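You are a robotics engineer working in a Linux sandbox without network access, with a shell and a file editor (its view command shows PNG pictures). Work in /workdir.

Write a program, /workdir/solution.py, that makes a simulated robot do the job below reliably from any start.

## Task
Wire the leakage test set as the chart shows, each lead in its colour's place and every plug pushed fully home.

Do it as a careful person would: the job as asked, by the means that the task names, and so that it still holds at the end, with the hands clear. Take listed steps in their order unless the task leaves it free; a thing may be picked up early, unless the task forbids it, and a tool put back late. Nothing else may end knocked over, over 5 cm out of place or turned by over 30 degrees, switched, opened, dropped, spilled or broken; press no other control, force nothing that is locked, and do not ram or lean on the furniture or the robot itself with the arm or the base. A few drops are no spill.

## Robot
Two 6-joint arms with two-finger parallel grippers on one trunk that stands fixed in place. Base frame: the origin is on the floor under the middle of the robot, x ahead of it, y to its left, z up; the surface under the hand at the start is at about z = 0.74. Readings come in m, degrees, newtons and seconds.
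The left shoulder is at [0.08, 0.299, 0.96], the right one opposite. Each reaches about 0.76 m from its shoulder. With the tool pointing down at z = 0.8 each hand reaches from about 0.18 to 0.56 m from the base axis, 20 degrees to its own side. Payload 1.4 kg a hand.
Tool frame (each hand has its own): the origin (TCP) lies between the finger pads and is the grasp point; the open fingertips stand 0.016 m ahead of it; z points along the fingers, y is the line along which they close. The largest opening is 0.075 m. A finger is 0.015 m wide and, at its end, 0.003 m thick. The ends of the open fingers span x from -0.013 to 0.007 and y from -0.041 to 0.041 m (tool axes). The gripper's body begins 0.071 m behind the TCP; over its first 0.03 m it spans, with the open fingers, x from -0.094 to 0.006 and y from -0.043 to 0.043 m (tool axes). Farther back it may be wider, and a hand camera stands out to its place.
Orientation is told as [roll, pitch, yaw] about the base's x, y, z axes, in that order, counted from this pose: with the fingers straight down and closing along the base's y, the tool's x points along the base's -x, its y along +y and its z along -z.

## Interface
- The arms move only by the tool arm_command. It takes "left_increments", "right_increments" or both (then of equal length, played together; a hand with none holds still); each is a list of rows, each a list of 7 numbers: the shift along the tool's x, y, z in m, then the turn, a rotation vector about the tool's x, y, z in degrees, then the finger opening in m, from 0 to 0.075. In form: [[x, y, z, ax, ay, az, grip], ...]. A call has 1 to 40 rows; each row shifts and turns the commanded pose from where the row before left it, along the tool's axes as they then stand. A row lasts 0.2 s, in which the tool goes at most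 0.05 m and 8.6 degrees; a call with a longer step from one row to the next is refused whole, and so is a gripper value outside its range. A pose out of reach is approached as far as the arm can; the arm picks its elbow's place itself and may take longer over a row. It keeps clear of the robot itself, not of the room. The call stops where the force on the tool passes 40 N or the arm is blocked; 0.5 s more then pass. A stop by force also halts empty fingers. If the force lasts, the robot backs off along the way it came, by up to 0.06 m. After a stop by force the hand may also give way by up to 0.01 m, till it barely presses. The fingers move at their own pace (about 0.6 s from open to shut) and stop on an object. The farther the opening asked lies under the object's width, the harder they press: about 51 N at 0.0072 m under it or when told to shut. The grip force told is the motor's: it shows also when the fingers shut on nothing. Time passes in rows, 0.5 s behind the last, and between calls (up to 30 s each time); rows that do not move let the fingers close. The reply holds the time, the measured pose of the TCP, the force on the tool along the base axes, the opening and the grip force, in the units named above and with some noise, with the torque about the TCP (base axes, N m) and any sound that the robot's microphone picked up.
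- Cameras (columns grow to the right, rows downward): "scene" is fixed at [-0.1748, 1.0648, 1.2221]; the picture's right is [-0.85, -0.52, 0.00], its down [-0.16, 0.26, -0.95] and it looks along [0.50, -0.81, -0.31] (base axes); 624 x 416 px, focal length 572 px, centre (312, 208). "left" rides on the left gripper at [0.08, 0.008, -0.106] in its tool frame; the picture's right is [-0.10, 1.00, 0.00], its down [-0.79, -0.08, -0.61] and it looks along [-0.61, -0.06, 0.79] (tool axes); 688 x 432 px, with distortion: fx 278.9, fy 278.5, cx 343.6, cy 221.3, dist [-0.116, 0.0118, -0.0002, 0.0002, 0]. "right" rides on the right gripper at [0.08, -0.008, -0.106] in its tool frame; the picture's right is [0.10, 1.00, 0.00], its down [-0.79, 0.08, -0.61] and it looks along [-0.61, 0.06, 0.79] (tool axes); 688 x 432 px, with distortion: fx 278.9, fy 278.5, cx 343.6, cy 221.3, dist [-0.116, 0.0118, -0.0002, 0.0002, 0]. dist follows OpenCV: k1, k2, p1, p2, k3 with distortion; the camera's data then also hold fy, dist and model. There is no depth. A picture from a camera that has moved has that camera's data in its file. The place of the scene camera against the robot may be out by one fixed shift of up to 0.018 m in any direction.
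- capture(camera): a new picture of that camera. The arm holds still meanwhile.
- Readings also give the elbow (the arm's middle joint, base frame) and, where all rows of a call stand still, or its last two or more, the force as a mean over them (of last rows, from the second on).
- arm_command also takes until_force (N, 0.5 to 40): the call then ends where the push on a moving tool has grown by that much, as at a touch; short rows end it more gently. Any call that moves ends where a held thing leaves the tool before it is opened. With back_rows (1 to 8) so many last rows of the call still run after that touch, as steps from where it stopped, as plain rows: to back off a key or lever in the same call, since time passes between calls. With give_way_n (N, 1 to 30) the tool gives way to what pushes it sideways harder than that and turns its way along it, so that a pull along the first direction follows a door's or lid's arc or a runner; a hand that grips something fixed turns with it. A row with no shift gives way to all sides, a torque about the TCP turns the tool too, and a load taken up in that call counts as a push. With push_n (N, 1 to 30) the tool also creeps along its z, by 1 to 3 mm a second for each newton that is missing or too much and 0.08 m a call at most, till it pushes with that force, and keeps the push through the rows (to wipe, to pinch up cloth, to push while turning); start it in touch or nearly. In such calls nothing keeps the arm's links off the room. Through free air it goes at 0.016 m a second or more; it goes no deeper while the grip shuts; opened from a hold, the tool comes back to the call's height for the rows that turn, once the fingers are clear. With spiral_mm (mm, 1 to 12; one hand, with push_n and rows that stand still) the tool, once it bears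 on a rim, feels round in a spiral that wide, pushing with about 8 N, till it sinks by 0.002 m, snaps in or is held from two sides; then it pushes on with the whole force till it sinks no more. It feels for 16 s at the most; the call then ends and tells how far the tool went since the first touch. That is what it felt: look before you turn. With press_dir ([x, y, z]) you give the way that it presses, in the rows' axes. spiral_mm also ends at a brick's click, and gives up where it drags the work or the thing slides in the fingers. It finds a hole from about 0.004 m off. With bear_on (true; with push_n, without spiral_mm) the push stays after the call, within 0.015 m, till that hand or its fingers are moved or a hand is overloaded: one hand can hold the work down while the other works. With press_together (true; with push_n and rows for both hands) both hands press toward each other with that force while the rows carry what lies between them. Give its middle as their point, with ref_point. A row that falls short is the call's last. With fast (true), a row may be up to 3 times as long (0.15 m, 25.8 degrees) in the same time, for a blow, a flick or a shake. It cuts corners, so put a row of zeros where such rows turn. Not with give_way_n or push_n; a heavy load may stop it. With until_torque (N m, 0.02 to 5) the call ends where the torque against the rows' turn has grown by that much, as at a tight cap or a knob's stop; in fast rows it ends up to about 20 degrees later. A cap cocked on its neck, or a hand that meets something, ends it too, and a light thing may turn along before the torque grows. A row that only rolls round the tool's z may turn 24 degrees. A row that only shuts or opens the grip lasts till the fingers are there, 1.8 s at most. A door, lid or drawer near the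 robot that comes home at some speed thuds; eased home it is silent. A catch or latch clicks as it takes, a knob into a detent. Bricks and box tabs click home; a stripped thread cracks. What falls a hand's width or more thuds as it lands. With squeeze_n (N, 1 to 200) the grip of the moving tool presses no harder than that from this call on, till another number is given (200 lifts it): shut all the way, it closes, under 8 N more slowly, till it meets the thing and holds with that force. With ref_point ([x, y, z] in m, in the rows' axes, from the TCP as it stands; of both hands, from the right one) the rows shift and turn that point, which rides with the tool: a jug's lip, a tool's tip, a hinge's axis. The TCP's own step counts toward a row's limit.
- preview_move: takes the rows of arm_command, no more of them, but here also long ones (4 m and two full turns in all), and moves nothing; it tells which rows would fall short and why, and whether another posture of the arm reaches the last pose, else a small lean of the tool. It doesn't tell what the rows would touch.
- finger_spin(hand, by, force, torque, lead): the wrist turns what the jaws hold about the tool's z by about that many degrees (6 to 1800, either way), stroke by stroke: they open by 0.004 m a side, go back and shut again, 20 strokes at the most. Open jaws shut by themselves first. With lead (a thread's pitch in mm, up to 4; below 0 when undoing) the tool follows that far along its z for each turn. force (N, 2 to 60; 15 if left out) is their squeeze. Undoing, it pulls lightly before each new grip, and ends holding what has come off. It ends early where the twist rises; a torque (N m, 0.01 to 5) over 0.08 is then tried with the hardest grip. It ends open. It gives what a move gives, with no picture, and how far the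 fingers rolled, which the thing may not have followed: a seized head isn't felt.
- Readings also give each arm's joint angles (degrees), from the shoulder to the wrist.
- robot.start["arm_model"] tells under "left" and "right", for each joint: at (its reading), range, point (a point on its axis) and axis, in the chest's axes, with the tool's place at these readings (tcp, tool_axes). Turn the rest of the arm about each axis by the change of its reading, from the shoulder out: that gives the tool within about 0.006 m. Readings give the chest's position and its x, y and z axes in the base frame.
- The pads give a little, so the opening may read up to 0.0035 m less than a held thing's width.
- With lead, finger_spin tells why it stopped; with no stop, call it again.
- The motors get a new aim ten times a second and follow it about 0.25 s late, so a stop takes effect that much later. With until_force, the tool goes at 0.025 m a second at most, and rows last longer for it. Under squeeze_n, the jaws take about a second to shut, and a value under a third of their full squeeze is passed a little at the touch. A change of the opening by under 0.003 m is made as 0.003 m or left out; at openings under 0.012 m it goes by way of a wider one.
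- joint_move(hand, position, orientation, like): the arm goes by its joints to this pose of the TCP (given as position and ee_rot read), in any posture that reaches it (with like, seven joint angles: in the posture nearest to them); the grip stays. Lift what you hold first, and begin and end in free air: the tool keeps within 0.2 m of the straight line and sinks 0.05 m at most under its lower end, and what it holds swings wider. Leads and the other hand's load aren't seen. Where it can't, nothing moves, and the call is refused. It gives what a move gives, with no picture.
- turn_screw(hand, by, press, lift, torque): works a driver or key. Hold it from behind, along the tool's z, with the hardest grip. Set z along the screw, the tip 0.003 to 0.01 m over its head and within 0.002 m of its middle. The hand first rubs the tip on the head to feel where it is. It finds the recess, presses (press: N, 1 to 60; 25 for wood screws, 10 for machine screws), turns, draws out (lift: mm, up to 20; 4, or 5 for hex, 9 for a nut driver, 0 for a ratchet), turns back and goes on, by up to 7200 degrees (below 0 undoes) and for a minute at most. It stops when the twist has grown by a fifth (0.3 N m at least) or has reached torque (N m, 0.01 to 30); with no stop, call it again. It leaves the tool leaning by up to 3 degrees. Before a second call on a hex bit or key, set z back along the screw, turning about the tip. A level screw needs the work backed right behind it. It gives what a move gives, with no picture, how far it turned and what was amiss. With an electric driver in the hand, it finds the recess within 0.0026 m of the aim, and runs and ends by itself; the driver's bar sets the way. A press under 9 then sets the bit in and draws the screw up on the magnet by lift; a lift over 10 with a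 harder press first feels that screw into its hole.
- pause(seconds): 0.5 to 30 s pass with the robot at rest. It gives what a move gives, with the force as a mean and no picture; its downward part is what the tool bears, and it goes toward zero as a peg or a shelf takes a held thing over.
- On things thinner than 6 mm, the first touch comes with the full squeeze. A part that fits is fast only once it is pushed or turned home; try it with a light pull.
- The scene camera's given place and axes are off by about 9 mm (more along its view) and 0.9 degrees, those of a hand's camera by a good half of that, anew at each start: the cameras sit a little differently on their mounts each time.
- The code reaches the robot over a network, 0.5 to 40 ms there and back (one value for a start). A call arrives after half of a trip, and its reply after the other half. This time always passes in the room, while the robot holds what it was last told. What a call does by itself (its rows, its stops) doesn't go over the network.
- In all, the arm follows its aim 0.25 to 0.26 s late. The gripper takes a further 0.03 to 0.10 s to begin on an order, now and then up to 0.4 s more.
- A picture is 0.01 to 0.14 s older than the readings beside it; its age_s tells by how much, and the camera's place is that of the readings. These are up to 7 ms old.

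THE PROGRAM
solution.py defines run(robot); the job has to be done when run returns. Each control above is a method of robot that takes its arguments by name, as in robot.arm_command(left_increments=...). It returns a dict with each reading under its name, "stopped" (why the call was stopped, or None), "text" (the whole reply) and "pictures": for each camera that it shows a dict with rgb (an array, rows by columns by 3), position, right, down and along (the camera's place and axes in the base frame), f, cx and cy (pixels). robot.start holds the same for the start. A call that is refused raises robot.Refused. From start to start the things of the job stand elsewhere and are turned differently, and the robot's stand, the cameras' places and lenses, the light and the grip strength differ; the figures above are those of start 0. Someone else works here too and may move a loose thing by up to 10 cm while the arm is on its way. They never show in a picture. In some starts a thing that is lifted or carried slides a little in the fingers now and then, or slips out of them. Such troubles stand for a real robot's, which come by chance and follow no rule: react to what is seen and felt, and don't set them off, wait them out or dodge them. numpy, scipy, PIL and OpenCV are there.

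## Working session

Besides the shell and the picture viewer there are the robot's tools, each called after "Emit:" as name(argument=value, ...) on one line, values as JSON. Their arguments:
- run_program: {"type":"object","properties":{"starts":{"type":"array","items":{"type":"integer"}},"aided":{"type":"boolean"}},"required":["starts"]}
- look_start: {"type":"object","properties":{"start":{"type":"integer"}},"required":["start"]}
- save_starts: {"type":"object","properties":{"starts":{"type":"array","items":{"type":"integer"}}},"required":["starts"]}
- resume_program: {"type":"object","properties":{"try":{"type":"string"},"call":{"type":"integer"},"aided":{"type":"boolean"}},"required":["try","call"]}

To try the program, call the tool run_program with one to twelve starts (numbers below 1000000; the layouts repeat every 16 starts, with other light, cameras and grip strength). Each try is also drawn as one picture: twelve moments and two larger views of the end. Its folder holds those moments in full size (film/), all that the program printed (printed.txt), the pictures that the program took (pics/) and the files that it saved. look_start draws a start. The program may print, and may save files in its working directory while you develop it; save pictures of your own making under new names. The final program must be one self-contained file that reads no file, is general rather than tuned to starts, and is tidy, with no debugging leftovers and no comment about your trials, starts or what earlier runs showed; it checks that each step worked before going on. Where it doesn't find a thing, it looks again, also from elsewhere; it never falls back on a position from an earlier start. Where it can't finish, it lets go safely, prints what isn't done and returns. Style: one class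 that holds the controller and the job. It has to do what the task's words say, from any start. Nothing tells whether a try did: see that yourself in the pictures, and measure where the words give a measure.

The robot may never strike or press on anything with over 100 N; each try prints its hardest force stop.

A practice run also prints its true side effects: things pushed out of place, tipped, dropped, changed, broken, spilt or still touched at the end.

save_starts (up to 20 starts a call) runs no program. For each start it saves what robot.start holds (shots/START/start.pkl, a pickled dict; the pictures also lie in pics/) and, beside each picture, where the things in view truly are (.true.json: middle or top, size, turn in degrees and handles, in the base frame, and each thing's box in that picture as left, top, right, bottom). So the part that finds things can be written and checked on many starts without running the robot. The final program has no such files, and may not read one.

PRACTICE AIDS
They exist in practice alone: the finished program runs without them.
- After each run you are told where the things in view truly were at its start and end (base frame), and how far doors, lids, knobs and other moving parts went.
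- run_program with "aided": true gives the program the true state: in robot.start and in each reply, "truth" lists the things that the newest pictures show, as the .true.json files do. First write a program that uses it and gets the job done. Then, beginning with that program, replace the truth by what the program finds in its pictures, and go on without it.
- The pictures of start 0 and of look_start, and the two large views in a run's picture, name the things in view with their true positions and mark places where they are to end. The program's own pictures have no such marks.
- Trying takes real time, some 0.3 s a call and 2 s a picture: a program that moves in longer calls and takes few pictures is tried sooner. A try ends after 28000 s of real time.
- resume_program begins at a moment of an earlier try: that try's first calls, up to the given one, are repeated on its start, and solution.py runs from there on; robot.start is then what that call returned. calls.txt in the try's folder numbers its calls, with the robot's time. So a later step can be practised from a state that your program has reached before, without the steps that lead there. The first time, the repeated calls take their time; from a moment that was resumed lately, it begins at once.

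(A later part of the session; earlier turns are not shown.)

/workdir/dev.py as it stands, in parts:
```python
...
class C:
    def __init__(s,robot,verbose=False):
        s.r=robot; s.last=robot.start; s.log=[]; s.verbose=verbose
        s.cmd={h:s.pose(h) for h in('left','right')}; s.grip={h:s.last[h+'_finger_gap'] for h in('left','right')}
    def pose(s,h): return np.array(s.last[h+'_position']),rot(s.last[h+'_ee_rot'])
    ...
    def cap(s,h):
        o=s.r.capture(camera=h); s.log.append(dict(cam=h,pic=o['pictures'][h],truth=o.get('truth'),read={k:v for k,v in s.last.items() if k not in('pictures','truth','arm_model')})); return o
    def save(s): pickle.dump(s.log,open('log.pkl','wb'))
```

View /workdir/v/m.png

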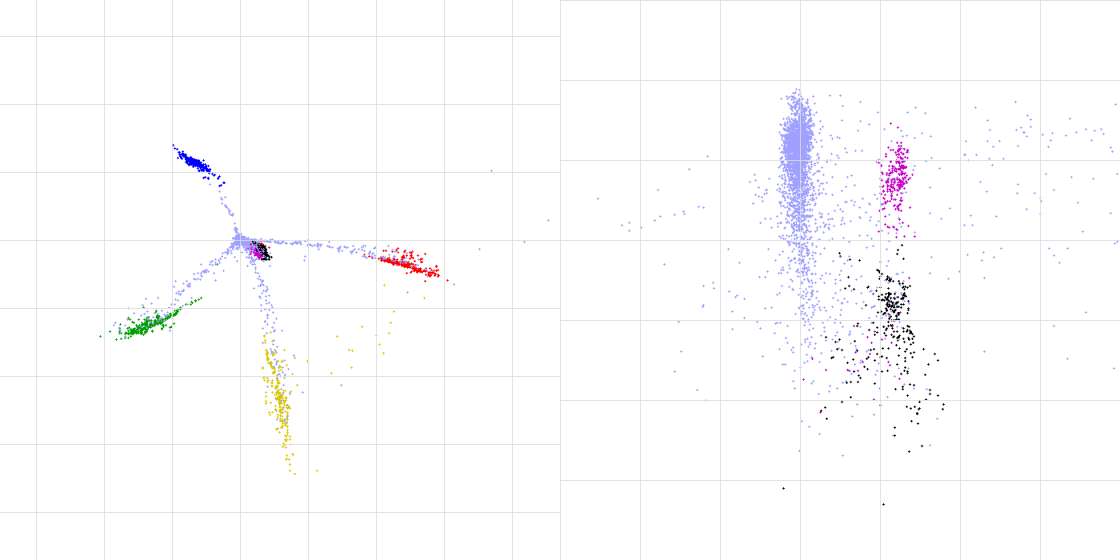

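View /workdir/v/m2.png

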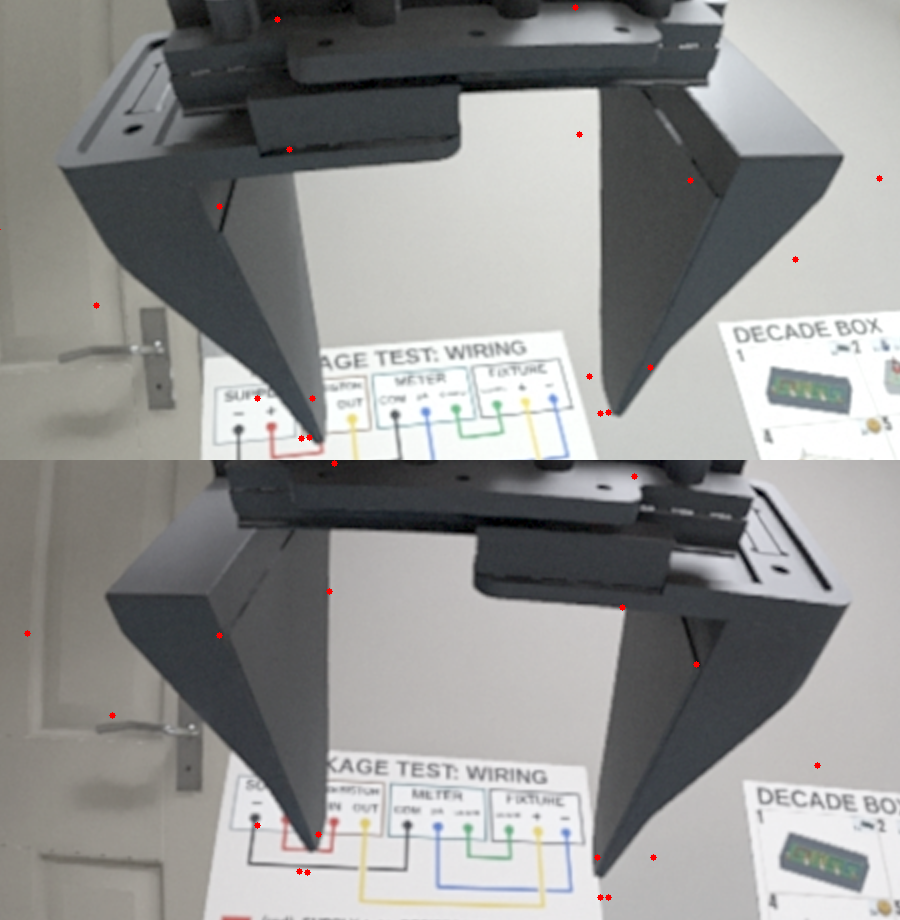

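```bash
cd /workdir; mkdir -p src; cat > src/0_head.py <<'EOF'
"""Wire the leakage test set as its chart shows.

All work is planned in the bench frame: its origin lies on the bench top under the middle of the
instruments' fronts, x points into the instruments, y to the left along them and z up.  Each hand's
camera finds this frame from the sockets and panels, which also calibrates the arm's readings.
A plug's frame lies in the middle of its body, with x along the pin.  A hand's frame lies between
the lowest corners of its fingertips, with the tool's axes.  Poses are 4 x 4 matrices.
"""
import itertools
from types import SimpleNamespace

import cv2
import numpy as np
from scipy.spatial.transform import Rotation

HANDS = ("left", "right")
SIDE = {"left": 1, "right": -1}
JOINTS = [0, 1, 3, 4, 5, 6]
FINGERS_DOWN = np.diag([-1.0, 1.0, -1.0])

# The test set (m): sockets from left to right, panels as (middle, half width).
SOCKET_Y = np.array([205.5, 165.5, 105.5, 65.5, 10.5, -29.5, -69.5, -125.5, -165.5, -205.5]) / 1000
SOCKET_Z, SOCKET_RADIUS = 0.040, 0.00785
PANELS = np.array([[185.5, 47.0], [85.5, 41.6], [-29.5, 62.2], [-165.5, 62.1]]) / 1000
PANEL_TOP = 0.072

# A plug (m): half its body, the rounding of its edges, its pin and its strain relief.
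BODY, ROUNDING = np.array([0.0157, 0.0068, 0.0068]), 0.0018
PIN_TIP, PIN_RADIUS = 0.0327, 0.002
RELIEF_END, RELIEF_RADII = -0.028, (0.0045, 0.0024)

# The leads' hues, as log(R/G) and log(B/G) less those of the bench top.
HUES = {"blue": (-0.35, 0.57), "green": (-0.70, -0.62), "red": (1.20, -0.18), "yellow": (0.30, -1.15),
        "black": (0.17, -0.08)}

# The fingertips in the tool frame, and the corners of a finger from its tip (y outward).
FINGERTIPS = np.array([0.007, 0.0, 0.016])
FINGER = np.array([[0, 0, 0], [0, 2, 0], [-12, 0, 0], [-12, 2, 0], [0, 24, -56], [0, 26, -72], [0, 2, -72],
                   [-75, 2, -68], [-75, 26, -68]]) / 1000
OPEN = 0.075


def pose(position=(0, 0, 0), turn=(0, 0, 0)):
    """The pose with this position and this rotation vector (radians)."""
    result = np.eye(4)
    result[:3, :3] = cv2.Rodrigues(np.array(turn, float))[0]
    result[:3, 3] = position
    return result


def twist(transform):
    """Position and rotation vector of a pose, as six numbers."""
    return np.r_[transform[:3, 3], Rotation.from_matrix(transform[:3, :3]).as_rotvec()]


def inverse(transform):
    return np.linalg.inv(transform)


def apply(transform, points):
    return np.asarray(points) @ transform[:3, :3].T + transform[:3, 3]


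def unit(vectors):
    return vectors / np.linalg.norm(vectors, axis=-1, keepdims=True)


def heading(transform):
    """The direction of a pose's x axis on the bench (radians)."""
    return np.arctan2(transform[1, 0], transform[0, 0])


def hand_pose(position, yaw, tilt):
    """A hand whose fingers lean forward by tilt and which faces along yaw (degrees)."""
    result = pose(position, (0, 0, np.radians(yaw))) @ pose(turn=(0, -np.radians(tilt), 0))
    result[:3, :3] = result[:3, :3] @ FINGERS_DOWN
    return result


def sample(image, pixels):
    """The image's values at an array of (column, row) places."""
    flat = pixels.reshape(-1, 2).astype(np.float32)
    padded = np.r_[flat, np.zeros((1024 - len(flat) % 1024, 2), np.float32)].reshape(-1, 1024, 2)
    values = cv2.remap(image, padded, None, cv2.INTER_LINEAR, borderMode=cv2.BORDER_REPLICATE)
    return values.reshape(padded.size // 2, -1)[:len(flat)].reshape(pixels.shape[:-1] + image.shape[2:])


def ramp(values, low, high):
    return np.clip((values - low) / (high - low), 0, 1)


class LeakageSetWiring:
    """Controller and job: finds the test set, reads the chart and plugs the five leads in."""

    class Stuck(Exception):
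        """A step did not work; the text tells which."""

    def __init__(self, robot):
        self.robot = robot
        self.reading = robot.start
        self.arm = robot.start["arm_model"]
        self.chest = np.array(robot.start["chest position"])
        self.grip = {hand: robot.start[hand + "_finger_gap"] for hand in HANDS}
        self.mount = {hand: inverse(self.tool_reading(hand)) @ self.camera_reading(robot.start["pictures"][hand])
                      for hand in HANDS}
        self.fingertips = {hand: inverse(self.mount[hand]) @ pose(FINGERTIPS) for hand in HANDS}
        self.errors, self.error_spread = self.expected_errors()
        self.sightings = []
        self.bench_colour = {}
        self.chart = None
        self.plugged = {}

EOF
cat > src/1_arm.py <<'EOF'
    # ---------------------------------------------------------------- the arms and their errors

    def tool_reading(self, hand):
        result = pose(self.reading[hand + "_position"])
        angles = self.reading[hand + "_ee_rot"]
        result[:3, :3] = Rotation.from_euler("xyz", angles, degrees=True).as_matrix() @ FINGERS_DOWN
        return result

    def joint_reading(self, hand):
        return np.array(self.reading[hand + "_joint angles"])[JOINTS]

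    @staticmethod
    def camera_reading(picture):
        result = pose(picture["position"])
        result[:3, :3] = Rotation.from_matrix(np.c_[picture["right"], picture["down"], picture["along"]]).as_matrix()
        return result

    @staticmethod
    def expected_errors():
        """Mean and spread of the unknowns: the bench's place (x, y, z, yaw), then for each arm six
        joint offsets, three compliances (per N m of gravity) and the shift and turn of its camera."""
        mean = np.r_[np.zeros(6), np.radians([0.03, 0.06, 0.45]), np.zeros(6)]
        spread = np.r_[np.radians([0.5, 0.5, 0.6, 2.5, 2.5, 2.5, 0.05, 0.08, 0.25]), [0.005] * 3, [0.01] * 3]
        return np.r_[0.5, 0.0, 0.74, 0.0, mean, mean], np.r_[0.3, 0.3, 0.01, 0.05, spread, spread]

    @staticmethod
    def turn_about(axis, point, angle):
        result = pose(turn=axis * angle)
        result[:3, 3] = point - result[:3, :3] @ point
        return result

    def posture(self, hand, joints):
        """Axes, gravity torques and tool pose of an arm at these joint angles, in the base frame."""
        model, moved, axes, points = self.arm[hand], pose(self.chest), [], []
        for index, angle in zip(JOINTS, joints):
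            axes.append(moved[:3, :3] @ unit(np.array(model["axis"][index])))
            points.append(apply(moved, model["point"][index]))
            moved = self.turn_about(axes[-1], points[-1], np.radians(angle - model["at"][index])) @ moved
        tool = pose(model["tcp"])
        tool[:3, :3] = Rotation.from_matrix(np.array(model["tool_axes"]).T).as_matrix()
        tool, axes, points = moved @ tool, np.array(axes), np.array(points)
        masses = np.array([points[2], points[3], 0.6 * points[5] + 0.4 * tool[:3, 3]])
        weights = 9.81 * np.array([[0, 0, 0], [1.5, 1, 1], [0, 1, 1], [0, 0, 1], [0, 0, 1], [0, 0, 1]])
        levers = weights @ masses - weights.sum(1)[:, None] * points
        torques = (np.cross(levers, [0, 0, -1]) * axes).sum(1)
        return SimpleNamespace(joints=joints, axes=axes, points=points, torques=torques, tool=tool)

    def corrections(self, hand, posture, errors=None):
        """The poses (before, after) that turn a camera's reading into its true pose on the bench."""
        errors = self.errors if errors is None else errors
        own = errors[4:19] if hand == "left" else errors[19:]
        angles = own[:6] + np.r_[0, own[6:9], own[8], 0] * posture.torques
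        before = inverse(pose(errors[:3], (0, 0, errors[3])))
        for axis, point, angle in zip(posture.axes, posture.points, angles):
            before = before @ self.turn_about(axis, point, angle)
        return before, pose(own[9:12], own[12:])

    def where(self, hand):
        """The hand's true pose on the bench."""
        before, after = self.corrections(hand, self.posture(hand, self.joint_reading(hand)))
        return before @ self.tool_reading(hand) @ self.mount[hand] @ after @ self.fingertips[hand]

    def aim_for(self, hand, target):
        """The tool reading that puts the hand at a pose, and the degrees that the joints have to spare."""
        limits = np.array(self.arm[hand]["range"])[JOINTS]
        posture = self.posture(hand, np.array([0.0, 25.0, 100.0, 40.0, 90.0, 0.0]))
        for _ in range(25):
            before, after = self.corrections(hand, posture)
            aim = inverse(before) @ target @ inverse(self.mount[hand] @ after @ self.fingertips[hand])
            miss = np.r_[aim[:3, 3] - posture.tool[:3, 3], twist(aim @ inverse(posture.tool))[3:]]
            if np.abs(miss).max() < 2e-4:
                return aim, min((posture.joints - limits[:, 0]).min(), (limits[:, 1] - posture.joints).min())
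            jacobian = np.c_[np.cross(posture.axes, posture.tool[:3, 3] - posture.points), posture.axes].T
            step = np.degrees(np.linalg.solve(jacobian.T @ jacobian + 1e-5 * np.eye(6), jacobian.T @ miss))
            posture = self.posture(hand, posture.joints + step * min(1, 25 / np.abs(step).max()))
        return aim, -90.0

    def calibrate(self):
        """Fit the bench's place and the arms' errors to all sightings of the instruments."""
        mean, spread = self.expected_errors()
        nudges = np.diag(spread * 1e-3)

        def misses(errors, sighting):
            before, after = self.corrections(sighting.hand, sighting.posture, errors)
            return sighting.weight @ twist(before @ sighting.read @ after @ sighting.inverse)

        for _ in range(4):
            normal, gradient = np.diag(spread ** -2), (self.errors - mean) / spread ** 2
            for sighting in self.sightings:
                miss = misses(self.errors, sighting)
                jacobian = np.zeros((6, len(mean)))
                for i in np.r_[0:4, 4:19] if sighting.hand == "left" else np.r_[0:4, 19:34]:
                    jacobian[:, i] = (misses(self.errors + nudges[i], sighting) - miss) / nudges[i, i]
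                trust = 1 / max(1, np.linalg.norm(miss) / 3)
                normal += trust * jacobian.T @ jacobian
                gradient += trust * jacobian.T @ miss
            self.errors = self.errors - np.linalg.solve(normal, gradient)

EOF
cat > src/2_see.py <<'EOF'
    # ---------------------------------------------------------------- pictures and outlines

    def snap(self, hand):
        """A picture of this hand's camera, with the camera's pose as the readings give it."""
        lens = self.robot.capture(camera=hand)["pictures"][hand]
        view = SimpleNamespace(hand=hand, lens=lens, read=self.camera_reading(lens),
                               rgb=cv2.GaussianBlur(np.asarray(lens["rgb"], np.float32), (0, 0), 0.6),
                               posture=self.posture(hand, self.joint_reading(hand)),
                               gap=self.reading[hand + "_finger_gap"], maps={})
        self.predict(view)
        return view

    def look(self, hand):
        """A picture whose camera pose is trued on the instruments, as far as they show."""
        view = self.snap(hand)
        self.fit_panels(view, np.r_[[0.0015] * 3, [0.005] * 3], (4, 3, 2))
        return view

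    def predict(self, view):
        before, after = self.corrections(view.hand, view.posture)
        view.pose = before @ view.read @ after

    def hand_in(self, view):
        return view.pose @ self.fingertips[view.hand]

    @staticmethod
    def project(lens, points):
        """Pixels of points in the camera's frame; those outside the lens's field land far off."""
        depth = np.maximum(points[..., 2], 1e-3)
        x, y = points[..., 0] / depth, points[..., 1] / depth
        k1, k2, p1, p2, k3 = lens["dist"]
        r2 = x * x + y * y
        inner = np.minimum(r2, 4.0)
        gain = 1 + inner * (k1 + inner * (k2 + inner * k3))
        u = lens["f"] * (x * gain + 2 * p1 * x * y + p2 * (r2 + 2 * x * x)) + lens["cx"]
        v = lens["fy"] * (y * gain + p1 * (r2 + 2 * y * y) + 2 * p2 * x * y) + lens["cy"]
        return np.clip(np.stack([u, v], -1), -5000, 5000)

    @staticmethod
    def rays(lens, pixels):
        """Unit directions of pixels in the camera's frame."""
        matrix = np.array([[lens["f"], 0, lens["cx"]], [0, lens["fy"], lens["cy"]], [0, 0, 1]])
        flat = cv2.undistortPointsIter(np.array(pixels, float).reshape(-1, 1, 2), matrix, np.array(lens["dist"], float),
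                                       None, None, (cv2.TERM_CRITERIA_COUNT, 30, 0)).reshape(-1, 2)
        return unit(np.c_[flat, np.ones(len(flat))])

    def pixels(self, view, points):
        return self.project(view.lens, apply(inverse(view.pose), points))

    def cover(self, view, mask, points):
        """Mark in the mask what the hull of these points (camera frame) hides."""
        hull = cv2.convexHull(np.round(self.project(view.lens, points) * 8).astype(np.int32))
        cv2.fillConvexPoly(mask, hull, 1, shift=3)

    def clear_mask(self, view):
        """1 where neither the gripper nor a plugged plug hides the bench or the instruments."""
        if "clear" not in view.maps:
            mask = np.zeros(view.rgb.shape[:2], np.float32)
            for side in (-1, 1):
                corners = (FINGER + [0, view.gap / 2, 0]) * [1, side, 1]
                self.cover(view, mask, apply(self.fingertips[view.hand], corners))
            body = list(itertools.product((-0.1, 0.003), (-0.048, 0.048), (-0.1, -0.068)))
            self.cover(view, mask, apply(self.fingertips[view.hand], body))
            plug = np.array(list(itertools.product((-1, 1), repeat=3))) * BODY
            for socket in self.plugged:
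                self.cover(view, mask, apply(inverse(view.pose) @ self.seat(socket), plug))
            mask[[0, -1]] = mask[:, [0, -1]] = 1
            view.maps["clear"] = 1 - cv2.dilate(mask, np.ones((5, 5)))
        return view.maps["clear"]

    @staticmethod
    def find_edges(image, pixels, normals, reach):
        """Distance along each normal to the nearby place where the image falls off, and that fall."""
        steps = np.arange(-reach - 1, reach + 1.01, 0.5)
        beside = np.array([-1.0, 0.0, 1.0])[:, None, None] * (normals[:, ::-1] * [1, -1])
        places = pixels[:, None] + steps[:, None] * normals[:, None] + beside[:, :, None]
        profile = sample(image, places).mean(0).reshape(len(pixels), len(steps), -1)
        change, steps = profile[:, :-2] - profile[:, 2:], steps[1:-1]
        fall = np.sqrt((change ** 2).mean(2)) * np.where(change.sum(2) > 0, 1, 0.3)
        peaks = (fall[:, 1:-1] >= fall[:, :-2]) & (fall[:, 1:-1] > fall[:, 2:])
        best = (peaks * fall[:, 1:-1] * np.exp(-0.5 * (steps[1:-1] / reach) ** 2)).argmax(1) + 1
        index = np.arange(len(pixels))
        before, top, after = (fall[index, best + k] for k in (-1, 0, 1))
        fraction = np.clip((before - after) / np.minimum(before - 2 * top + after, -1e-6), -1, 1)
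        return steps[best] + 0.25 * fraction, top * peaks[index, best - 1]

    def outline_in(self, lens, points, normals, tangents):
        """Pixels and outward picture normals of outline points (camera frame)."""
        pixels = self.project(lens, points)
        along = self.project(lens, points + 1e-4 * tangents) - pixels
        outward = self.project(lens, points + 1e-4 * normals) - pixels
        across = unit(along[:, ::-1] * [1, -1] + 1e-9)
        return pixels, across * np.where((across * outward).sum(1) < 0, -1, 1)[:, None]

    def align(self, lens, placed, points, targets, normals, prior, spread, tolerance):
        """Move a thing's pose in the camera's frame until its points lie on their edges.
        Returns the pose, the pixel misses and the information that the edges give."""
        def misses(step):
            moved = apply(placed @ pose(step[:3], step[3:]), points)
            return ((self.project(lens, moved) - targets) * normals).sum(1)

        miss, step = misses(np.zeros(6)), np.zeros(6)
        jacobian = np.array([(misses(nudge) - miss) / 1e-5 for nudge in 1e-5 * np.eye(6)]).T
        strayed = twist(inverse(prior) @ placed)
        for scale in np.r_[np.linspace(4 * tolerance, tolerance, 8), [tolerance] * 8]:
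            weighted = jacobian.T / (1 + ((miss + jacobian @ step) / scale) ** 2)
            information = weighted @ jacobian
            step = -np.linalg.solve(information + spread, weighted @ miss + spread @ strayed)
        return placed @ pose(step[:3], step[3:]), miss + jacobian @ step, information

    # ---------------------------------------------------------------- the instruments

    @staticmethod
    def seat(socket):
        """The pose of a plug that is fully home."""
        return pose((-BODY[0], SOCKET_Y[socket], SOCKET_Z))

    def panel_outline(self):
        """Points on the rims of the free sockets and the panels, with normals that leave the grey."""
        angles = np.arange(16) * np.pi / 8
        ring = np.c_[0 * angles, np.cos(angles), np.sin(angles)]
        parts = [([0, y, SOCKET_Z] + SOCKET_RADIUS * ring, -ring)
                 for socket, y in enumerate(SOCKET_Y) if socket not in self.plugged]
        for middle, half in PANELS:
            top = np.linspace([0, middle - 0.9 * half, PANEL_TOP], [0, middle + 0.9 * half, PANEL_TOP], 20)
            parts.append((top, np.tile([0.0, 0.0, 1.0], (20, 1))))
            for side in (-1.0, 1.0):
                edge = np.linspace([0, middle + side * half, 0.009], [0, middle + side * half, PANEL_TOP - 0.005], 14)
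                parts.append((edge, np.tile([0.0, side, 0.0], (14, 1))))
        return np.vstack([part[0] for part in parts]), np.vstack([part[1] for part in parts])

    def fit_panels(self, view, spread, reaches):
        """True the view's pose on the panels' edges; returns how many fit and their information."""
        points, normals = self.panel_outline()
        placed = prior = inverse(view.pose)
        lever = np.eye(6)
        lever[:3, 3:] = np.cross(np.eye(3), view.pose[:3, 3]).T
        stiffness = lever.T @ np.diag(spread ** -2) @ lever
        for reach in reaches:
            turn = placed[:3, :3].T
            pixels, across = self.outline_in(view.lens, apply(placed, points), normals @ turn,
                                             np.cross([1, 0, 0], normals) @ turn)
            offsets, falls = self.find_edges(view.rgb, pixels, across, reach)
            found = (sample(self.clear_mask(view), pixels) > 0.99) & (falls > 0.04 * sample(view.rgb, pixels).mean(1) + 0.5)
            if found.sum() < 40:
                return 0, None
            targets = pixels + offsets[:, None] * across
            placed, miss, information = self.align(view.lens, placed, points[found], targets[found], across[found],
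                                                   prior, stiffness, reach / 5)
        view.pose = inverse(placed)
        return (np.abs(miss) < 0.5).sum(), information

    def sighting(self, view, information):
        """What a view tells about the arm's errors, allowing for the play of the joints."""
        lever = np.eye(6)
        lever[:3, 3:] = -np.cross(np.eye(3), view.pose[:3, 3]).T
        play = lever @ np.diag(np.r_[[0.0007] * 3, [0.0025] * 3] ** 2) @ lever.T
        covariance = np.linalg.inv(information + np.eye(6)) + play
        return SimpleNamespace(hand=view.hand, posture=view.posture, read=view.read, inverse=inverse(view.pose),
                               weight=np.linalg.inv(np.linalg.cholesky(covariance)))

    @staticmethod
    def dark_discs(view):
        """Pixels and contrast of dark discs on a lighter ground."""
        grey = np.log(view.rgb.mean(2) + 8)
        best = np.zeros_like(grey)
        for radius, flatness in itertools.product((4, 5, 6.3, 8, 10, 12.5), (0.7, 1.0)):
            smooth = cv2.GaussianBlur(grey, (0, 0), 0.2 * radius)
            contrast = []
            for angle in np.arange(8) * np.pi / 4:
                dx, dy = radius * np.cos(angle), radius * flatness * np.sin(angle)
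                outer, inner = (cv2.warpAffine(smooth, np.float32([[1, 0, k * dx], [0, 1, k * dy]]), grey.shape[::-1],
                                               borderMode=cv2.BORDER_REPLICATE) for k in (1.4, 0.6))
                contrast.append(outer - inner)
            best = np.maximum(best, (np.min(contrast, 0) + np.mean(contrast, 0) - np.std(contrast, 0)) / 2)
        rows, columns = np.nonzero((best == cv2.dilate(best, np.ones((9, 9)))) & (best > 0.15))
        order = np.argsort(-best[rows, columns])[:40]
        return np.c_[columns, rows][order].astype(float), best[rows, columns][order]

    def find_sockets(self, view):
        """Match the row of sockets with no idea of its place; returns a sighting or None."""
        pixels, contrast = self.dark_discs(view)
        rays = self.rays(view.lens, pixels) @ view.read[:3, :3].T if len(pixels) else []
        worth, lines = np.minimum(2 * contrast, 1), set()
        for first, second in itertools.combinations(rays, 2):
            normal = unit(np.cross(first, second))
            if abs(normal[1]) < 0.5:
                lines.add(tuple(np.nonzero(np.abs(rays @ normal) * view.lens["f"] < 2)[0]))
        triples = SOCKET_Y[np.array(list(itertools.combinations(range(10), 3)))]
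        share = (triples[:, 0] - triples[:, 1]) / (triples[:, 0] - triples[:, 2])
        best_score, best = 0, None
        for line in sorted(lines, key=lambda members: -worth[list(members)].sum())[:4]:
            line = np.array(sorted(line, key=lambda index: -rays[index, 1]))
            for left, middle, right in itertools.combinations(rays[line], 3):
                parts = np.linalg.lstsq(np.c_[left, right], middle, rcond=None)[0]
                first = np.outer(parts[0] / (1 - share), left)
                span = first - np.outer(parts[1] / share, right)
                first *= ((triples[:, 0] - triples[:, 2]) / np.linalg.norm(span, axis=1))[:, None]
                span = unit(span)
                rows = first[:, None] + (SOCKET_Y - triples[:, :1])[..., None] * span[:, None]
                height = rows[:, :, 2].mean(1) + view.read[2, 3] - self.errors[2] - SOCKET_Z
                for row in rows[(span[:, 1] > 0.9) & (np.abs(span[:, 2]) < 0.17) & (np.abs(height) < 0.07)]:
                    miss = np.linalg.norm(np.cross(row[:, None], rays[line]), axis=2) / 0.003
                    score = (np.clip(1 - miss.min(1) ** 2, 0, 1) * worth[line[miss.argmin(1)]]).sum()
                    if score > best_score:
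                        best_score, best = score, (row, miss.min(1) < 1, line[miss.argmin(1)])
        if best is None or best[1].sum() < 8:
            return None
        row, matched, discs = best
        along = unit(row[0] - row[-1])
        ahead = unit(np.cross(along, [0, 0, 1]))
        bench = pose()
        bench[:3, :3] = np.c_[ahead, along, np.cross(ahead, along)]
        bench[:3, 3] = view.read[:3, 3] + row.mean(0) - bench[:3, :3] @ [0, SOCKET_Y.mean(), SOCKET_Z]
        points = np.repeat(np.c_[np.zeros(10), SOCKET_Y, np.full(10, SOCKET_Z)][matched], 2, 0)
        placed = inverse(view.read) @ bench
        placed, _, information = self.align(view.lens, placed, points, np.repeat(pixels[discs[matched]], 2, 0),
                                            np.tile(np.eye(2), (matched.sum(), 1)), placed, 100 * np.eye(6), 1.0)
        view.pose = inverse(placed)
        return self.sighting(view, information)

    def refit_views(self, views):
        """Calibrate on the panels' edges in these views; returns the views in which they fit."""
        for leans in (np.radians([-3, -1.5, 0, 1.5, 3]), [0.0]):
            sightings, good = [], []
            for view in views:
                self.predict(view)
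                start, fits = view.pose, []
                for lean in leans:
                    view.pose = self.turn_about(np.array([0, 1, 0]), np.array([0, 0, SOCKET_Z]), lean) @ start
                    fits.append(self.fit_panels(view, np.r_[[0.01] * 3, [0.03] * 3], (5, 3, 2, 2)) + (view.pose,))
                count, information, view.pose = max(fits, key=lambda fit: fit[0])
                if count > 110:
                    sightings.append(self.sighting(view, information))
                    good.append(view)
            if len(good) < 3:
                return []
            self.sightings = [old for old in self.sightings if old.hand != views[0].hand] + sightings
            self.calibrate()
        return good

    def find_fingertips(self, views):
        """Place the fingertips in the camera's frame, from pictures with the fingers open."""
        hand, lens = views[0].hand, views[0].lens
        grey = np.sort([view.rgb.mean(2) / np.median(view.rgb) for view in views], 0)[-2:].mean(0)
        nominal = inverse(self.mount[hand]) @ pose(FINGERTIPS)
        tips = []
        for side in (-1, 1):
            corner = self.project(lens, apply(nominal, [0, side * views[0].gap / 2, 0]))
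            grid = corner + np.stack(np.meshgrid(*[np.arange(-34, 34, 0.25)] * 2), -1)
            patch = sample(grey.astype(np.float32), grid)
            dark = patch < (np.percentile(patch, 4) + np.percentile(patch, 70)) / 2
            labels = cv2.connectedComponents(dark.astype(np.uint8))[1]
            finger = grid[labels == np.bincount(labels[-1], dark[-1]).argmax()]
            end = finger[finger[:, 1] < finger[:, 1].min() + 1.6]
            tips.append([end[:, 0].mean(), finger[:, 1].min()])
        rays = self.rays(lens, tips)
        across = nominal[:3, 1]
        depths = np.linalg.lstsq(np.c_[-rays[0], rays[1]], across * (views[0].gap + 0.0022), rcond=None)[0]
        found = nominal.copy()
        found[:3, 3] = depths @ rays / 2
        if np.linalg.norm(found[:3, 3] - nominal[:3, 3]) > 0.02:
            return False
        self.fingertips[hand] = found
        return True

EOF
cat > src/3_plug.py <<'EOF'
    # ---------------------------------------------------------------- the plugs

    def note_bench_colour(self, views):
        grid = np.array(list(itertools.product(np.arange(-0.2, -0.02, 0.01), np.arange(-0.2, 0.2, 0.01), [0])))
        colours = []
        for view in views:
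            pixels = self.pixels(view, grid)
            colours.append(sample(view.rgb, pixels)[sample(self.clear_mask(view), pixels) > 0.99])
        self.bench_colour[views[0].hand] = np.median(np.vstack(colours), 0)

    def likeness(self, view, colour):
        """How much each pixel looks like the lead of this colour (0 to 1)."""
        if colour not in view.maps:
            bench = self.bench_colour[view.hand]
            smooth = cv2.GaussianBlur(view.rgb, (0, 0), 0.9) if colour == "black" else view.rgb
            logs = np.log((smooth + 5 * bench / bench.mean()) / bench)
            hue = np.stack([logs[..., 0] - logs[..., 1], logs[..., 2] - logs[..., 1]], -1)
            own = np.array(HUES[colour])
            share = hue @ own / (own @ own)
            aside = np.abs(hue @ [own[1], -own[0]]) / np.linalg.norm(own)
            if colour == "black":
                lit = cv2.GaussianBlur(cv2.morphologyEx(logs.mean(2), cv2.MORPH_CLOSE, np.ones((61, 61))), (0, 0), 5)
                result = (ramp(share, 0.15, 0.55) * ramp(share, 3.0, 2.2) * ramp(aside, 0.3, 0.2)
                          * ramp(lit - logs.mean(2), 0.2, 0.5))
            else:
                result = ramp(share, 0.25, 0.55) * ramp(aside - 0.4 * share * np.linalg.norm(own), 0.15, 0.0)
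            view.maps[colour] = result.astype(np.float32)
        return view.maps[colour]

    def contrast(self, view, colour):
        """A picture that is bright on this colour's plugs and, but for black, blind to shadows."""
        bench = unit(self.bench_colour[view.hand])
        if colour == "black":
            return -view.rgb.mean(2)
        own = bench * np.exp([HUES[colour][0], 0, HUES[colour][1]])
        return (view.rgb @ unit(own - bench * (own @ bench))).astype(np.float32)

    @staticmethod
    def plug_outline(eye):
        """Points and normals of a plug's outline seen from eye, and their part: 0 body, 1 relief, 2 pin."""
        core, parts = BODY - ROUNDING, []
        for axis, first, second in itertools.product(range(3), (-1, 1), (-1, 1)):
            i, j = (axis + 1) % 3, (axis + 2) % 3
            if (first * eye[i] > core[i]) != (second * eye[j] > core[j]):
                edge = np.zeros((12 if axis == 0 else 7, 3))
                edge[:, i], edge[:, j] = first * core[i], second * core[j]
                edge[:, axis] = np.linspace(-0.9, 0.9, len(edge)) * core[axis]
                normal = unit(np.cross(np.eye(3)[axis], eye - edge[0]))
                normal *= np.sign(normal[i] * first + normal[j] * second)
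                parts.append((edge + ROUNDING * normal, normal, 0))
        side, share = unit(np.cross([1, 0, 0], eye)), np.linspace(0.15, 0.85, 6)[:, None]
        for normal in (side, -side):
            radii = RELIEF_RADII[0] + share * (RELIEF_RADII[1] - RELIEF_RADII[0])
            parts.append(((-BODY[0] + share * (RELIEF_END + BODY[0])) * [1, 0, 0] + radii * normal, normal, 1))
            parts.append(((BODY[0] + share * (PIN_TIP - BODY[0])) * [1, 0, 0] + PIN_RADIUS * normal, normal, 2))
        points = np.vstack([part[0] for part in parts])
        normals = np.vstack([np.tile(part[1], (len(part[0]), 1)) for part in parts])
        kinds = np.concatenate([np.full(len(part[0]), part[2]) for part in parts])
        sight = eye - points + 1e-9
        ends = np.sort([(sign * (BODY + 0.0005) - points) / sight for sign in (-1, 1)], 0)
        behind_body = (kinds > 0) & (ends[0].max(1) < ends[1].min(1)) & (ends[1].min(1) > 0)
        width = np.where(points[:, 0] < 0, RELIEF_RADII[0], PIN_RADIUS) + 0.0007
        crossed = (kinds == 0) & (np.abs(points @ side) < width) & (np.abs(points[:, 0]) > core[0] - 1e-4)
        shown = ~behind_body & ~(crossed & (points[:, 0] < 0))
        return points[shown], normals[shown], kinds[shown]

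    def fit_plug(self, view, colour, guess, spread, reaches=(4, 3, 2, 2), mask=None):
        """True a plug's pose on its outline; returns it with the share of the outline that fits."""
        image, likeness = self.contrast(view, colour), self.likeness(view, colour)
        mask = self.clear_mask(view) if mask is None else mask
        placed = prior = inverse(view.pose) @ guess
        for reach in reaches:
            points, normals, kinds = self.plug_outline(inverse(placed)[:3, 3])
            seen, outward = apply(placed, points), normals @ placed[:3, :3].T
            pixels, across = self.outline_in(view.lens, seen, outward, unit(np.cross(seen, outward)))
            offsets, falls = self.find_edges(image, pixels, across, reach)
            targets = pixels + offsets[:, None] * across
            shown = (sample(mask, pixels) > 0.99) & (kinds < 2)
            found = shown & (falls > 1.0) & (sample(likeness, targets - 2 * across) > 0.25)
            if found.sum() < 12:
                return guess, 0.0
            placed, miss, _ = self.align(view.lens, placed, points[found], targets[found], across[found],
                                         prior, np.diag(np.asarray(spread) ** -2), reach / 4)
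        return view.pose @ placed, (np.abs(miss) < 1).sum() / max(shown.sum(), 0.6 * len(points))

    def find_plugs(self, view, colour, around=None):
        """The plugs of one colour that lie on the bench, best first, each with a score (0 to 1)."""
        likeness, clear = self.likeness(view, colour), self.clear_mask(view)
        xs, ys = np.arange(-0.42, -0.008, 0.0015), np.arange(-0.45, 0.45, 0.0015)
        grid = np.stack(np.meshgrid(xs, ys, [0.008]), -1)[:, :, 0]
        top = sample(likeness * clear, self.pixels(view, grid))
        if around is not None:
            top *= np.linalg.norm(grid[..., :2] - around[:2], axis=-1) < 0.05
        thick = cv2.GaussianBlur(top, (0, 0), 3)
        peaks = (thick == cv2.dilate(thick, np.ones((15, 15)))) & (thick > 0.5)
        shifts = np.array(list(itertools.product(*[np.arange(-0.009, 0.0091, 0.003)] * 2, [0])))
        inside = np.array(list(itertools.product(np.linspace(-0.8, 0.8, 5), (-0.6, 0.6), (-0.6, 0.6)))) * BODY
        ends = np.array([[x, 0, 0] for x in (-0.020, -0.024, -0.028, -0.032, 0.027, 0.030, 0.033, 0.036)])

        def match(centre, yaw, offsets):
            guess = pose(centre, (0, 0, yaw))
            points, normals, kinds = self.plug_outline(apply(inverse(guess), view.pose[:3, 3]))
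            outside = (points + 0.0025 * normals)[kinds < 2]
            pixels = self.pixels(view, apply(guess, np.vstack([inside, ends, outside])) + offsets[:, None])
            shown = sample(clear, pixels)
            values = shown * sample(likeness, pixels) + (1 - shown) * 0.45
            body, tail, pin, rim = (part.mean(1) for part in np.split(values, len(inside) + np.array([0, 4, 8]), 1))
            return 0.75 * (body - rim) + 0.25 * (tail - pin)

        plugs = []
        for centre in grid[peaks][np.argsort(-thick[peaks])][:10]:
            centre, yaws = np.r_[centre[:2], 0.007], np.radians(np.arange(0, 360, 12))
            scores = np.array([match(centre, yaw, shifts) for yaw in yaws])
            turn, shift = np.unravel_index(scores.argmax(), scores.shape)
            if scores.max() < 0.35:
                continue
            lying = pose(centre + shifts[shift], (0, 0, yaws[turn]))
            found, share = self.fit_plug(view, colour, lying, [0.01, 0.01, 0.0006, 0.03, 0.03, 0.3])
            score = (share + match(found[:3, 3], heading(found), np.zeros((1, 3)))[0]) / 2
            plugs.append(SimpleNamespace(pose=found, score=score))
        plugs.sort(key=lambda plug: -plug.score)
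        return [plug for index, plug in enumerate(plugs) if plug.score > 0.4 and all(
            np.linalg.norm(plug.pose[:3, 3] - other.pose[:3, 3]) > 0.012 for other in plugs[:index])]

EOF
cat > t1.py <<'EOF'
import pickle,sys,time,numpy as np,cv2
np.set_printoptions(suppress=True,precision=4,linewidth=170)
exec(''.join(open(f'src/{f}.py').read() for f in('0_head','1_arm','2_see','3_plug')))
class Rob:
    def capture(s,camera): return {'pictures':{camera:s.pic}}
for st,o in ((1,[.540,.128,.74]),(6,[.54,.028,.74]),(13,[.49,.028,.74])):
  L=pickle.load(open(f'runs/003_start{st}/log.pkl','rb')); r=Rob(); r.start=pickle.load(open(f'shots/{st}/start.pkl','rb'))
  w=LeakageSetWiring(r)
  for h,ks in(('left',range(12)),('right',range(12,24))):
    t0=time.time(); V=[]
    for k in ks:
        r.pic=L[k]['pic']; w.reading=L[k]['read']; v=w.snap(h); V.append(v)
        if k%12 in(0,1,2,5,8):
            s=w.find_sockets(v)
            if s: w.sightings.append(s)
    n=len(w.sightings); w.calibrate(); ok=w.find_fingertips([V[1],V[3],V[6]])
    for v in V: v.maps={}
    good=w.refit_views(V); w.note_bench_colour(good)
    print(st,h,n,len(good),ok,'row',w.errors[:4],'tips',(twist(inverse(inverse(w.mount[h])@pose(FINGERTIPS))@w.fingertips[h])[:3]*1e3).round(1),'mount',(w.errors[13:16] if h=='left' else w.errors[28:31])*1e3@w.mount[h][:3,:3].T,round(time.time()-t0,1))
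    E=[];S=[];FP=[]
    for k in (0,2,4,5,6,8,10,11):
        v=V[k]; w.predict(v); w.fit_panels(v,np.r_[[0.0015]*3,[0.005]*3],(4,3,2))
        for c in HUES:
            T=[(np.array(t['centre'])-o,np.radians(t['yaw']+90)) for t in L[0]['truth'] if t['name']==c+' banana plug']
            for p in w.find_plugs(v,c):
                e=min((np.r_[(apply(p.pose,[.0085,0,0])-c_)*1e3,np.degrees(heading(p.pose)-y)] for c_,y in T),key=lambda e:np.linalg.norm(e[:3]))
                if np.linalg.norm(e[:3])<8 and abs(e[3])<20: E.append(e);S.append((c=='black',p.score))
                else: FP.append((k,c,round(p.score,2),p.pose[:2,3].round(2),e.round()))
    E=np.array(E);S=np.array(S);print('  n',len(E),'black',S[:,0].sum(),'mean',E.mean(0).round(1),'sd',E.std(0).round(1),'score',np.percentile(S[:,1],[5,25,50]).round(2),S[S[:,0]>0,1].round(2),'FP',len(FP),sorted([f[2] for f in FP])[-6:],round(time.time()-t0,1))
EOF
export OMP_NUM_THREADS=1; python3 t1.py
```

```text
1 left 4 10 True row [0.5538 0.1384 0.7341 0.0131] tips [ 2.3 -3.6  0.8] mount [-0.4803  4.7708 -1.8534] 2.3
  n 55 black 10.0 mean [ 0.7  0.2 -0.1  0. ] sd [0.6 1.4 0.1 1.1] score [0.57 0.83 0.94] [0.78 0.69 0.76 0.59 0.56 0.71 0.51 0.61 0.54 0.58] FP 41 [np.float64(0.68), np.float64(0.69), np.float64(0.72), np.float64(0.73), np.float64(0.73), np.float64(0.79)] 6.8
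1 right 14 10 True row [ 0.5486  0.1248  0.7344 -0.01  ] tips [-6.9 -0.7  1.1] mount [ 5.9528  3.5671 -1.6113] 2.6
  n 59 black 10.0 mean [ 0.5  1.3 -0.1 -0. ] sd [0.7 1.6 0.1 0.8] score [0.55 0.87 0.96] [0.76 0.74 0.67 0.62 0.49 0.78 0.6  0.55 0.49 0.49] FP 35 [np.float64(0.63), np.float64(0.64), np.float64(0.67), np.float64(0.68), np.float64(0.7), np.float64(0.75)] 7.4
6 left 4 10 True row [0.5408 0.037  0.736  0.0132] tips [-4.3  0.1  5.5] mount [ 5.7291 -0.4083 -6.5905] 2.2
  n 58 black 10.0 mean [ 0.6  0.2 -0.   0.2] sd [0.4 0.9 0.1 0.7] score [0.61 0.84 0.96] [0.81 0.74 0.81 0.66 0.64 0.62 0.6  0.61 0.7  0.61] FP 39 [np.float64(0.68), np.float64(0.71), np.float64(0.74), np.float64(0.74), np.float64(0.75), np.float64(0.79)] 7.2
6 right 14 10 True row [0.539  0.0347 0.7361 0.0075] tips [ 5.5  1.1 -6.1] mount [-3.3441  0.4775  3.7935] 2.7
  n 61 black 9.0 mean [ 0.8  0.8 -0.1  0.6] sd [0.7 2.  0.1 2.6] score [0.56 0.85 0.94] [0.66 0.6  0.56 0.46 0.46 0.73 0.69 0.52 0.56] FP 37 [np.float64(0.59), np.float64(0.6), np.float64(0.61), np.float64(0.62), np.float64(0.63), np.float64(0.64)] 7.3
13 left 2 9 True row [ 0.4813  0.0274  0.7374 -0.0038] tips [ 1.1  3.9 -3.4] mount [-0.64   -4.0006  1.1182] 2.0
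  n 62 black 13.0 mean [ 0.7 -0.1 -0.   0.1] sd [0.5 1.4 0.1 0.7] score [0.63 0.83 0.94] [0.93 0.91 0.95 0.91 0.7  0.63 0.67 0.6  0.85 0.66 0.89 0.82 0.57] FP 35 [np.float64(0.64), np.float64(0.65), np.float64(0.67), np.float64(0.68), np.float64(0.72), np.float64(0.86)] 6.9
13 right 12 11 True row [0.4837 0.0289 0.7373 0.0029] tips [-0.2 -3.4 -5.8] mount [0.2896 3.1177 2.629 ] 2.5
  n 57 black 9.0 mean [ 0.5  0.5  0.  -0.2] sd [0.4 1.3 0.1 0.9] score [0.64 0.85 0.94] [0.94 0.92 0.72 0.63 0.59 0.77 0.65 0.64 0.65] FP 47 [np.float64(0.58), np.float64(0.61), np.float64(0.61), np.float64(0.62), np.float64(0.65), np.float64(0.65)] 7.7
```

```bash
cd /workdir; cat > src/4_move.py <<'EOF'
    # ---------------------------------------------------------------- moving

    def rows_for(self, hand, aims, step):
        rows, here = [], self.tool_reading(hand)
        for aim in aims:
            change = twist(inverse(here) @ aim)
            count = int(max(1, np.ceil(np.linalg.norm(change[:3]) / step), np.ceil(np.linalg.norm(change[3:]) / 0.12)))
            for index in range(count):
                shift = pose(turn=-change[3:] * index / count)[:3, :3] @ change[:3] / count
                rows.append(np.r_[shift, np.degrees(change[3:] / count), self.grip[hand]].tolist())
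            here = aim
        return rows

    def play(self, hand, rows, **options):
        """Play rows on one hand; returns why the arm was stopped, or None."""
        for first in range(0, len(rows), 40):
            self.reading = self.robot.arm_command(**{hand + "_increments": rows[first:first + 40]}, **options)
            if self.reading["stopped"]:
                return self.reading["stopped"]
        return None

    def still(self, hand, count=1):
        return [[0.0] * 6 + [self.grip[hand]]] * count

    def move(self, hand, *targets, step=0.03, **options):
        """Take the hand through these poses; returns why it was stopped, or None."""
        aims = [self.aim_for(hand, target)[0] for target in targets]
        return self.play(hand, self.rows_for(hand, aims, step) + self.still(hand), **options)

    def settle(self, hand, target, tolerance=0.0004):
        """Work off what the joints' friction leaves of the way to a pose."""
        for _ in range(8):
            miss = twist(inverse(self.where(hand)) @ target)
            if np.linalg.norm(miss[:3]) < tolerance and np.linalg.norm(miss[3:]) < 0.012:
                return True
            nearer = self.where(hand) @ pose(0.8 * miss[:3], 0.5 * miss[3:])
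            if self.move(hand, nearer):
                return False
        return np.linalg.norm(self.where(hand)[:3, 3] - target[:3, 3]) < 3 * tolerance

    def set_grip(self, hand, opening, **options):
        self.grip[hand] = opening
        self.play(hand, self.still(hand, 2), **options)

    def park(self, hand):
        aim = hand_pose((0.28, 0.42 * SIDE[hand], 0.99), 0, 0)
        self.play(hand, self.rows_for(hand, [aim], 0.04))

    def on_bench(self, target):
        """A pose in the base frame as a pose on the bench."""
        return inverse(pose(self.errors[:3], (0, 0, self.errors[3]))) @ target

    def survey(self, hand):
        """Look at the instruments from all over the working space and calibrate this hand."""
        side, views = SIDE[hand], []
        self.set_grip(hand, OPEN)
        for x, y, z, yaw, tilt in ((0.30, 0.05, 0.98, 0, 32), (0.28, 0.15, 1.0, 0, 30), (0.28, -0.05, 1.0, 0, 30),
                                   (0.34, 0.1, 0.94, 0, 38), (0.26, 0.0, 0.92, 0, 30)):
            self.play(hand, self.rows_for(hand, [hand_pose((x, side * y, z), yaw, tilt)], 0.04) + self.still(hand))
            views.append(self.snap(hand))
            sighting = self.find_sockets(views[-1])
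            if sighting:
                break
        else:
            raise self.Stuck("the %s hand's camera does not find the sockets" % hand)
        self.sightings.append(sighting)
        self.calibrate()
        for x, y, z, yaw, tilt in ((-0.12, 0.00, 0.17, 0, 30), (-0.10, -0.08, 0.10, 15, 30), (-0.17, -0.03, 0.13, 0, 0),
                                   (-0.17, 0.08, 0.09, 30, 12), (-0.09, 0.16, 0.10, -20, 30), (-0.19, 0.12, 0.08, -35, 10),
                                   (-0.08, 0.06, 0.08, 0, 25), (-0.20, 0.03, 0.10, 0, 30)):
            target = hand_pose((x, side * y, z), side * yaw, tilt)
            if self.aim_for(hand, target)[1] > 3:
                self.move(hand, target, step=0.04)
                views.append(self.snap(hand))
                sighting = self.find_sockets(views[-1])
                if sighting:
                    self.sightings.append(sighting)
                    self.calibrate()
        if not self.find_fingertips(views):
            raise self.Stuck("the %s hand's fingertips do not show" % hand)
        views = self.refit_views(views)
        if not views:
            raise self.Stuck("the %s hand's camera does not make out the panels" % hand)
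        self.note_bench_colour(views)
        return views

EOF
cat > devlib.py <<'EOF'
import pickle,time,numpy as np,cv2,os
np.set_printoptions(suppress=True,precision=4,linewidth=170)
def source(parts=None):
    import glob
    return ''.join(open(f).read() for f in sorted(glob.glob('/workdir/src/*.py')) if parts is None or f.split('/')[-1][0] in parts)
class Spy:
    """logs calls of the robot"""
    def __init__(s,r): s.r=r; s.start=r.start; s.Refused=r.Refused; s.n=0; s.truth=r.start.get('truth'); s.log=[]; s.last=r.start
    def __getattr__(s,name):
        def f(**kw):
            o=getattr(s.r,name)(**kw); s.n+=1
            if o.get('truth'): s.truth=o['truth']
            if 'clock' in o: s.last=o
            if o.get('stopped'): print('   [stop]',s.n,o['stopped'])
            ex={k:v for k,v in o.items() if not k.startswith(('left','right','chest')) and k not in('text','pictures','truth','clock','stopped','taken')}
            if ex: print('   [extra]',s.n,ex)
            return o
        return f
def mm(v): return (np.asarray(v)*1e3).round(1)
EOF
cat > solution.py <<'EOF'
import sys; sys.path.insert(0,'/workdir')
from devlib import *
exec(source('01234'))
def run(robot):
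    r=Spy(robot); w=LeakageSetWiring(r); h='left'; log=[]
    w.park('right'); views=w.survey(h); print('views',len(views),w.errors[:4],'calls',r.n)
    pickle.dump({k:v for k,v in w.__dict__.items() if k not in('robot','reading')},open('state.pkl','wb'))
    def tr(c): return [(t['centre'],t['yaw']+90,t['tilt']) for t in r.truth if t['name']==c+' banana plug']
    def st(tag): print(tag,'n',r.n,'hand',mm(w.where(h)[:3,3]),'F',w.reading[h+'_ft_force'],'gap',w.reading[h+'_finger_gap'],w.reading[h+'_grasp_force'])
    def look(tag):
        v=w.snap(h); p0=v.pose; n=w.fit_panels(v,np.r_[[0.0015]*3,[0.005]*3],(4,3,2))[0]; d=twist(inverse(p0)@v.pose)
        print(tag,'pic',r.n,'fit',n,mm(d[:3]),np.degrees(d[3:]).round(2),'hand',mm(w.hand_in(v)[:3,3]),tr(col)); v.maps={}; log.append((tag,v)); return v
    for col,sock in(('green',3),):
        w.move(h,hand_pose((-.2,.05,.16),0,10)); v=look('over')
        P=[p for p in w.find_plugs(v,col) if p.pose[1,3]>-.2]; print([(mm(p.pose[:3,3]),round(p.score,2)) for p in P])
        plug=max(P[:2],key=lambda p:p.pose[1,3]).pose
        def grasp(plug): return hand_pose(np.r_[apply(plug,[-.011,0,0])[:2],.0015],np.degrees(heading(plug)),27)
        w.grip[h]=.028; g=grasp(plug); w.move(h,pose((0,0,.035))@g); v=look('hover')
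        plug,q=w.fit_plug(v,col,plug,[.01,.01,.0006,.03,.03,.3]); print('plug',mm(plug[:3,3]),q)
        plug=w.where(h)@inverse(w.hand_in(v))@plug; g=grasp(plug)
        w.move(h,pose((0,0,.017))@g,pose((0,0,.003))@g,step=.008); st('down'); print(w.settle(h,g)); st('settled'); v=look('at')
        w.set_grip(h,0.0); st('shut'); v=look('shut')
        p2,q=w.fit_plug(v,col,w.hand_in(v)@inverse(g)@plug,[.01,.002,.0006,.02,.02,.03],mask=np.ones((432,688),np.float32)); held=inverse(w.hand_in(v))@p2; print('held',mm(twist(inverse(inverse(g)@plug)@held)),q)
        def at(gap): return pose((-gap-(PIN_TIP-BODY[0]),0,0))@w.seat(sock)@inverse(held)
        w.move(h,pose((0,0,.04))@g,at(.03),step=.015); st('stand'); v=look('stand')
        for gap in(.008,.004):
            p2,q=w.fit_plug(v,col,w.hand_in(v)@held,[.003,.001,.002,.02,.05,.02],mask=np.ones((432,688),np.float32)); print('slip',mm(twist(inverse(w.hand_in(v)@held)@p2)),q,'tip',mm(apply(p2,[PIN_TIP,0,0])-[0,SOCKET_Y[sock],SOCKET_Z]))
            t=w.where(h)@inverse(w.hand_in(v))@at(gap); w.move(h,t,step=.008); print(w.settle(h,t)); st('near'); v=look('near')
        for i in range(12):
            t=pose((.003,0,0))@w.where(h); w.play(h,w.rows_for(h,[w.aim_for(h,t)[0]],.003)+w.still(h,2)); st('push')
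            if i in(3,7,11): look('push')
        w.set_grip(h,.022); st('open'); look('open')
        w.move(h,pose((-.01,0,.03))@w.where(h)); look('away'); r.capture(camera='scene')
    pickle.dump(log,open('views.pkl','wb'))
EOF
```

```text
(no output)
```

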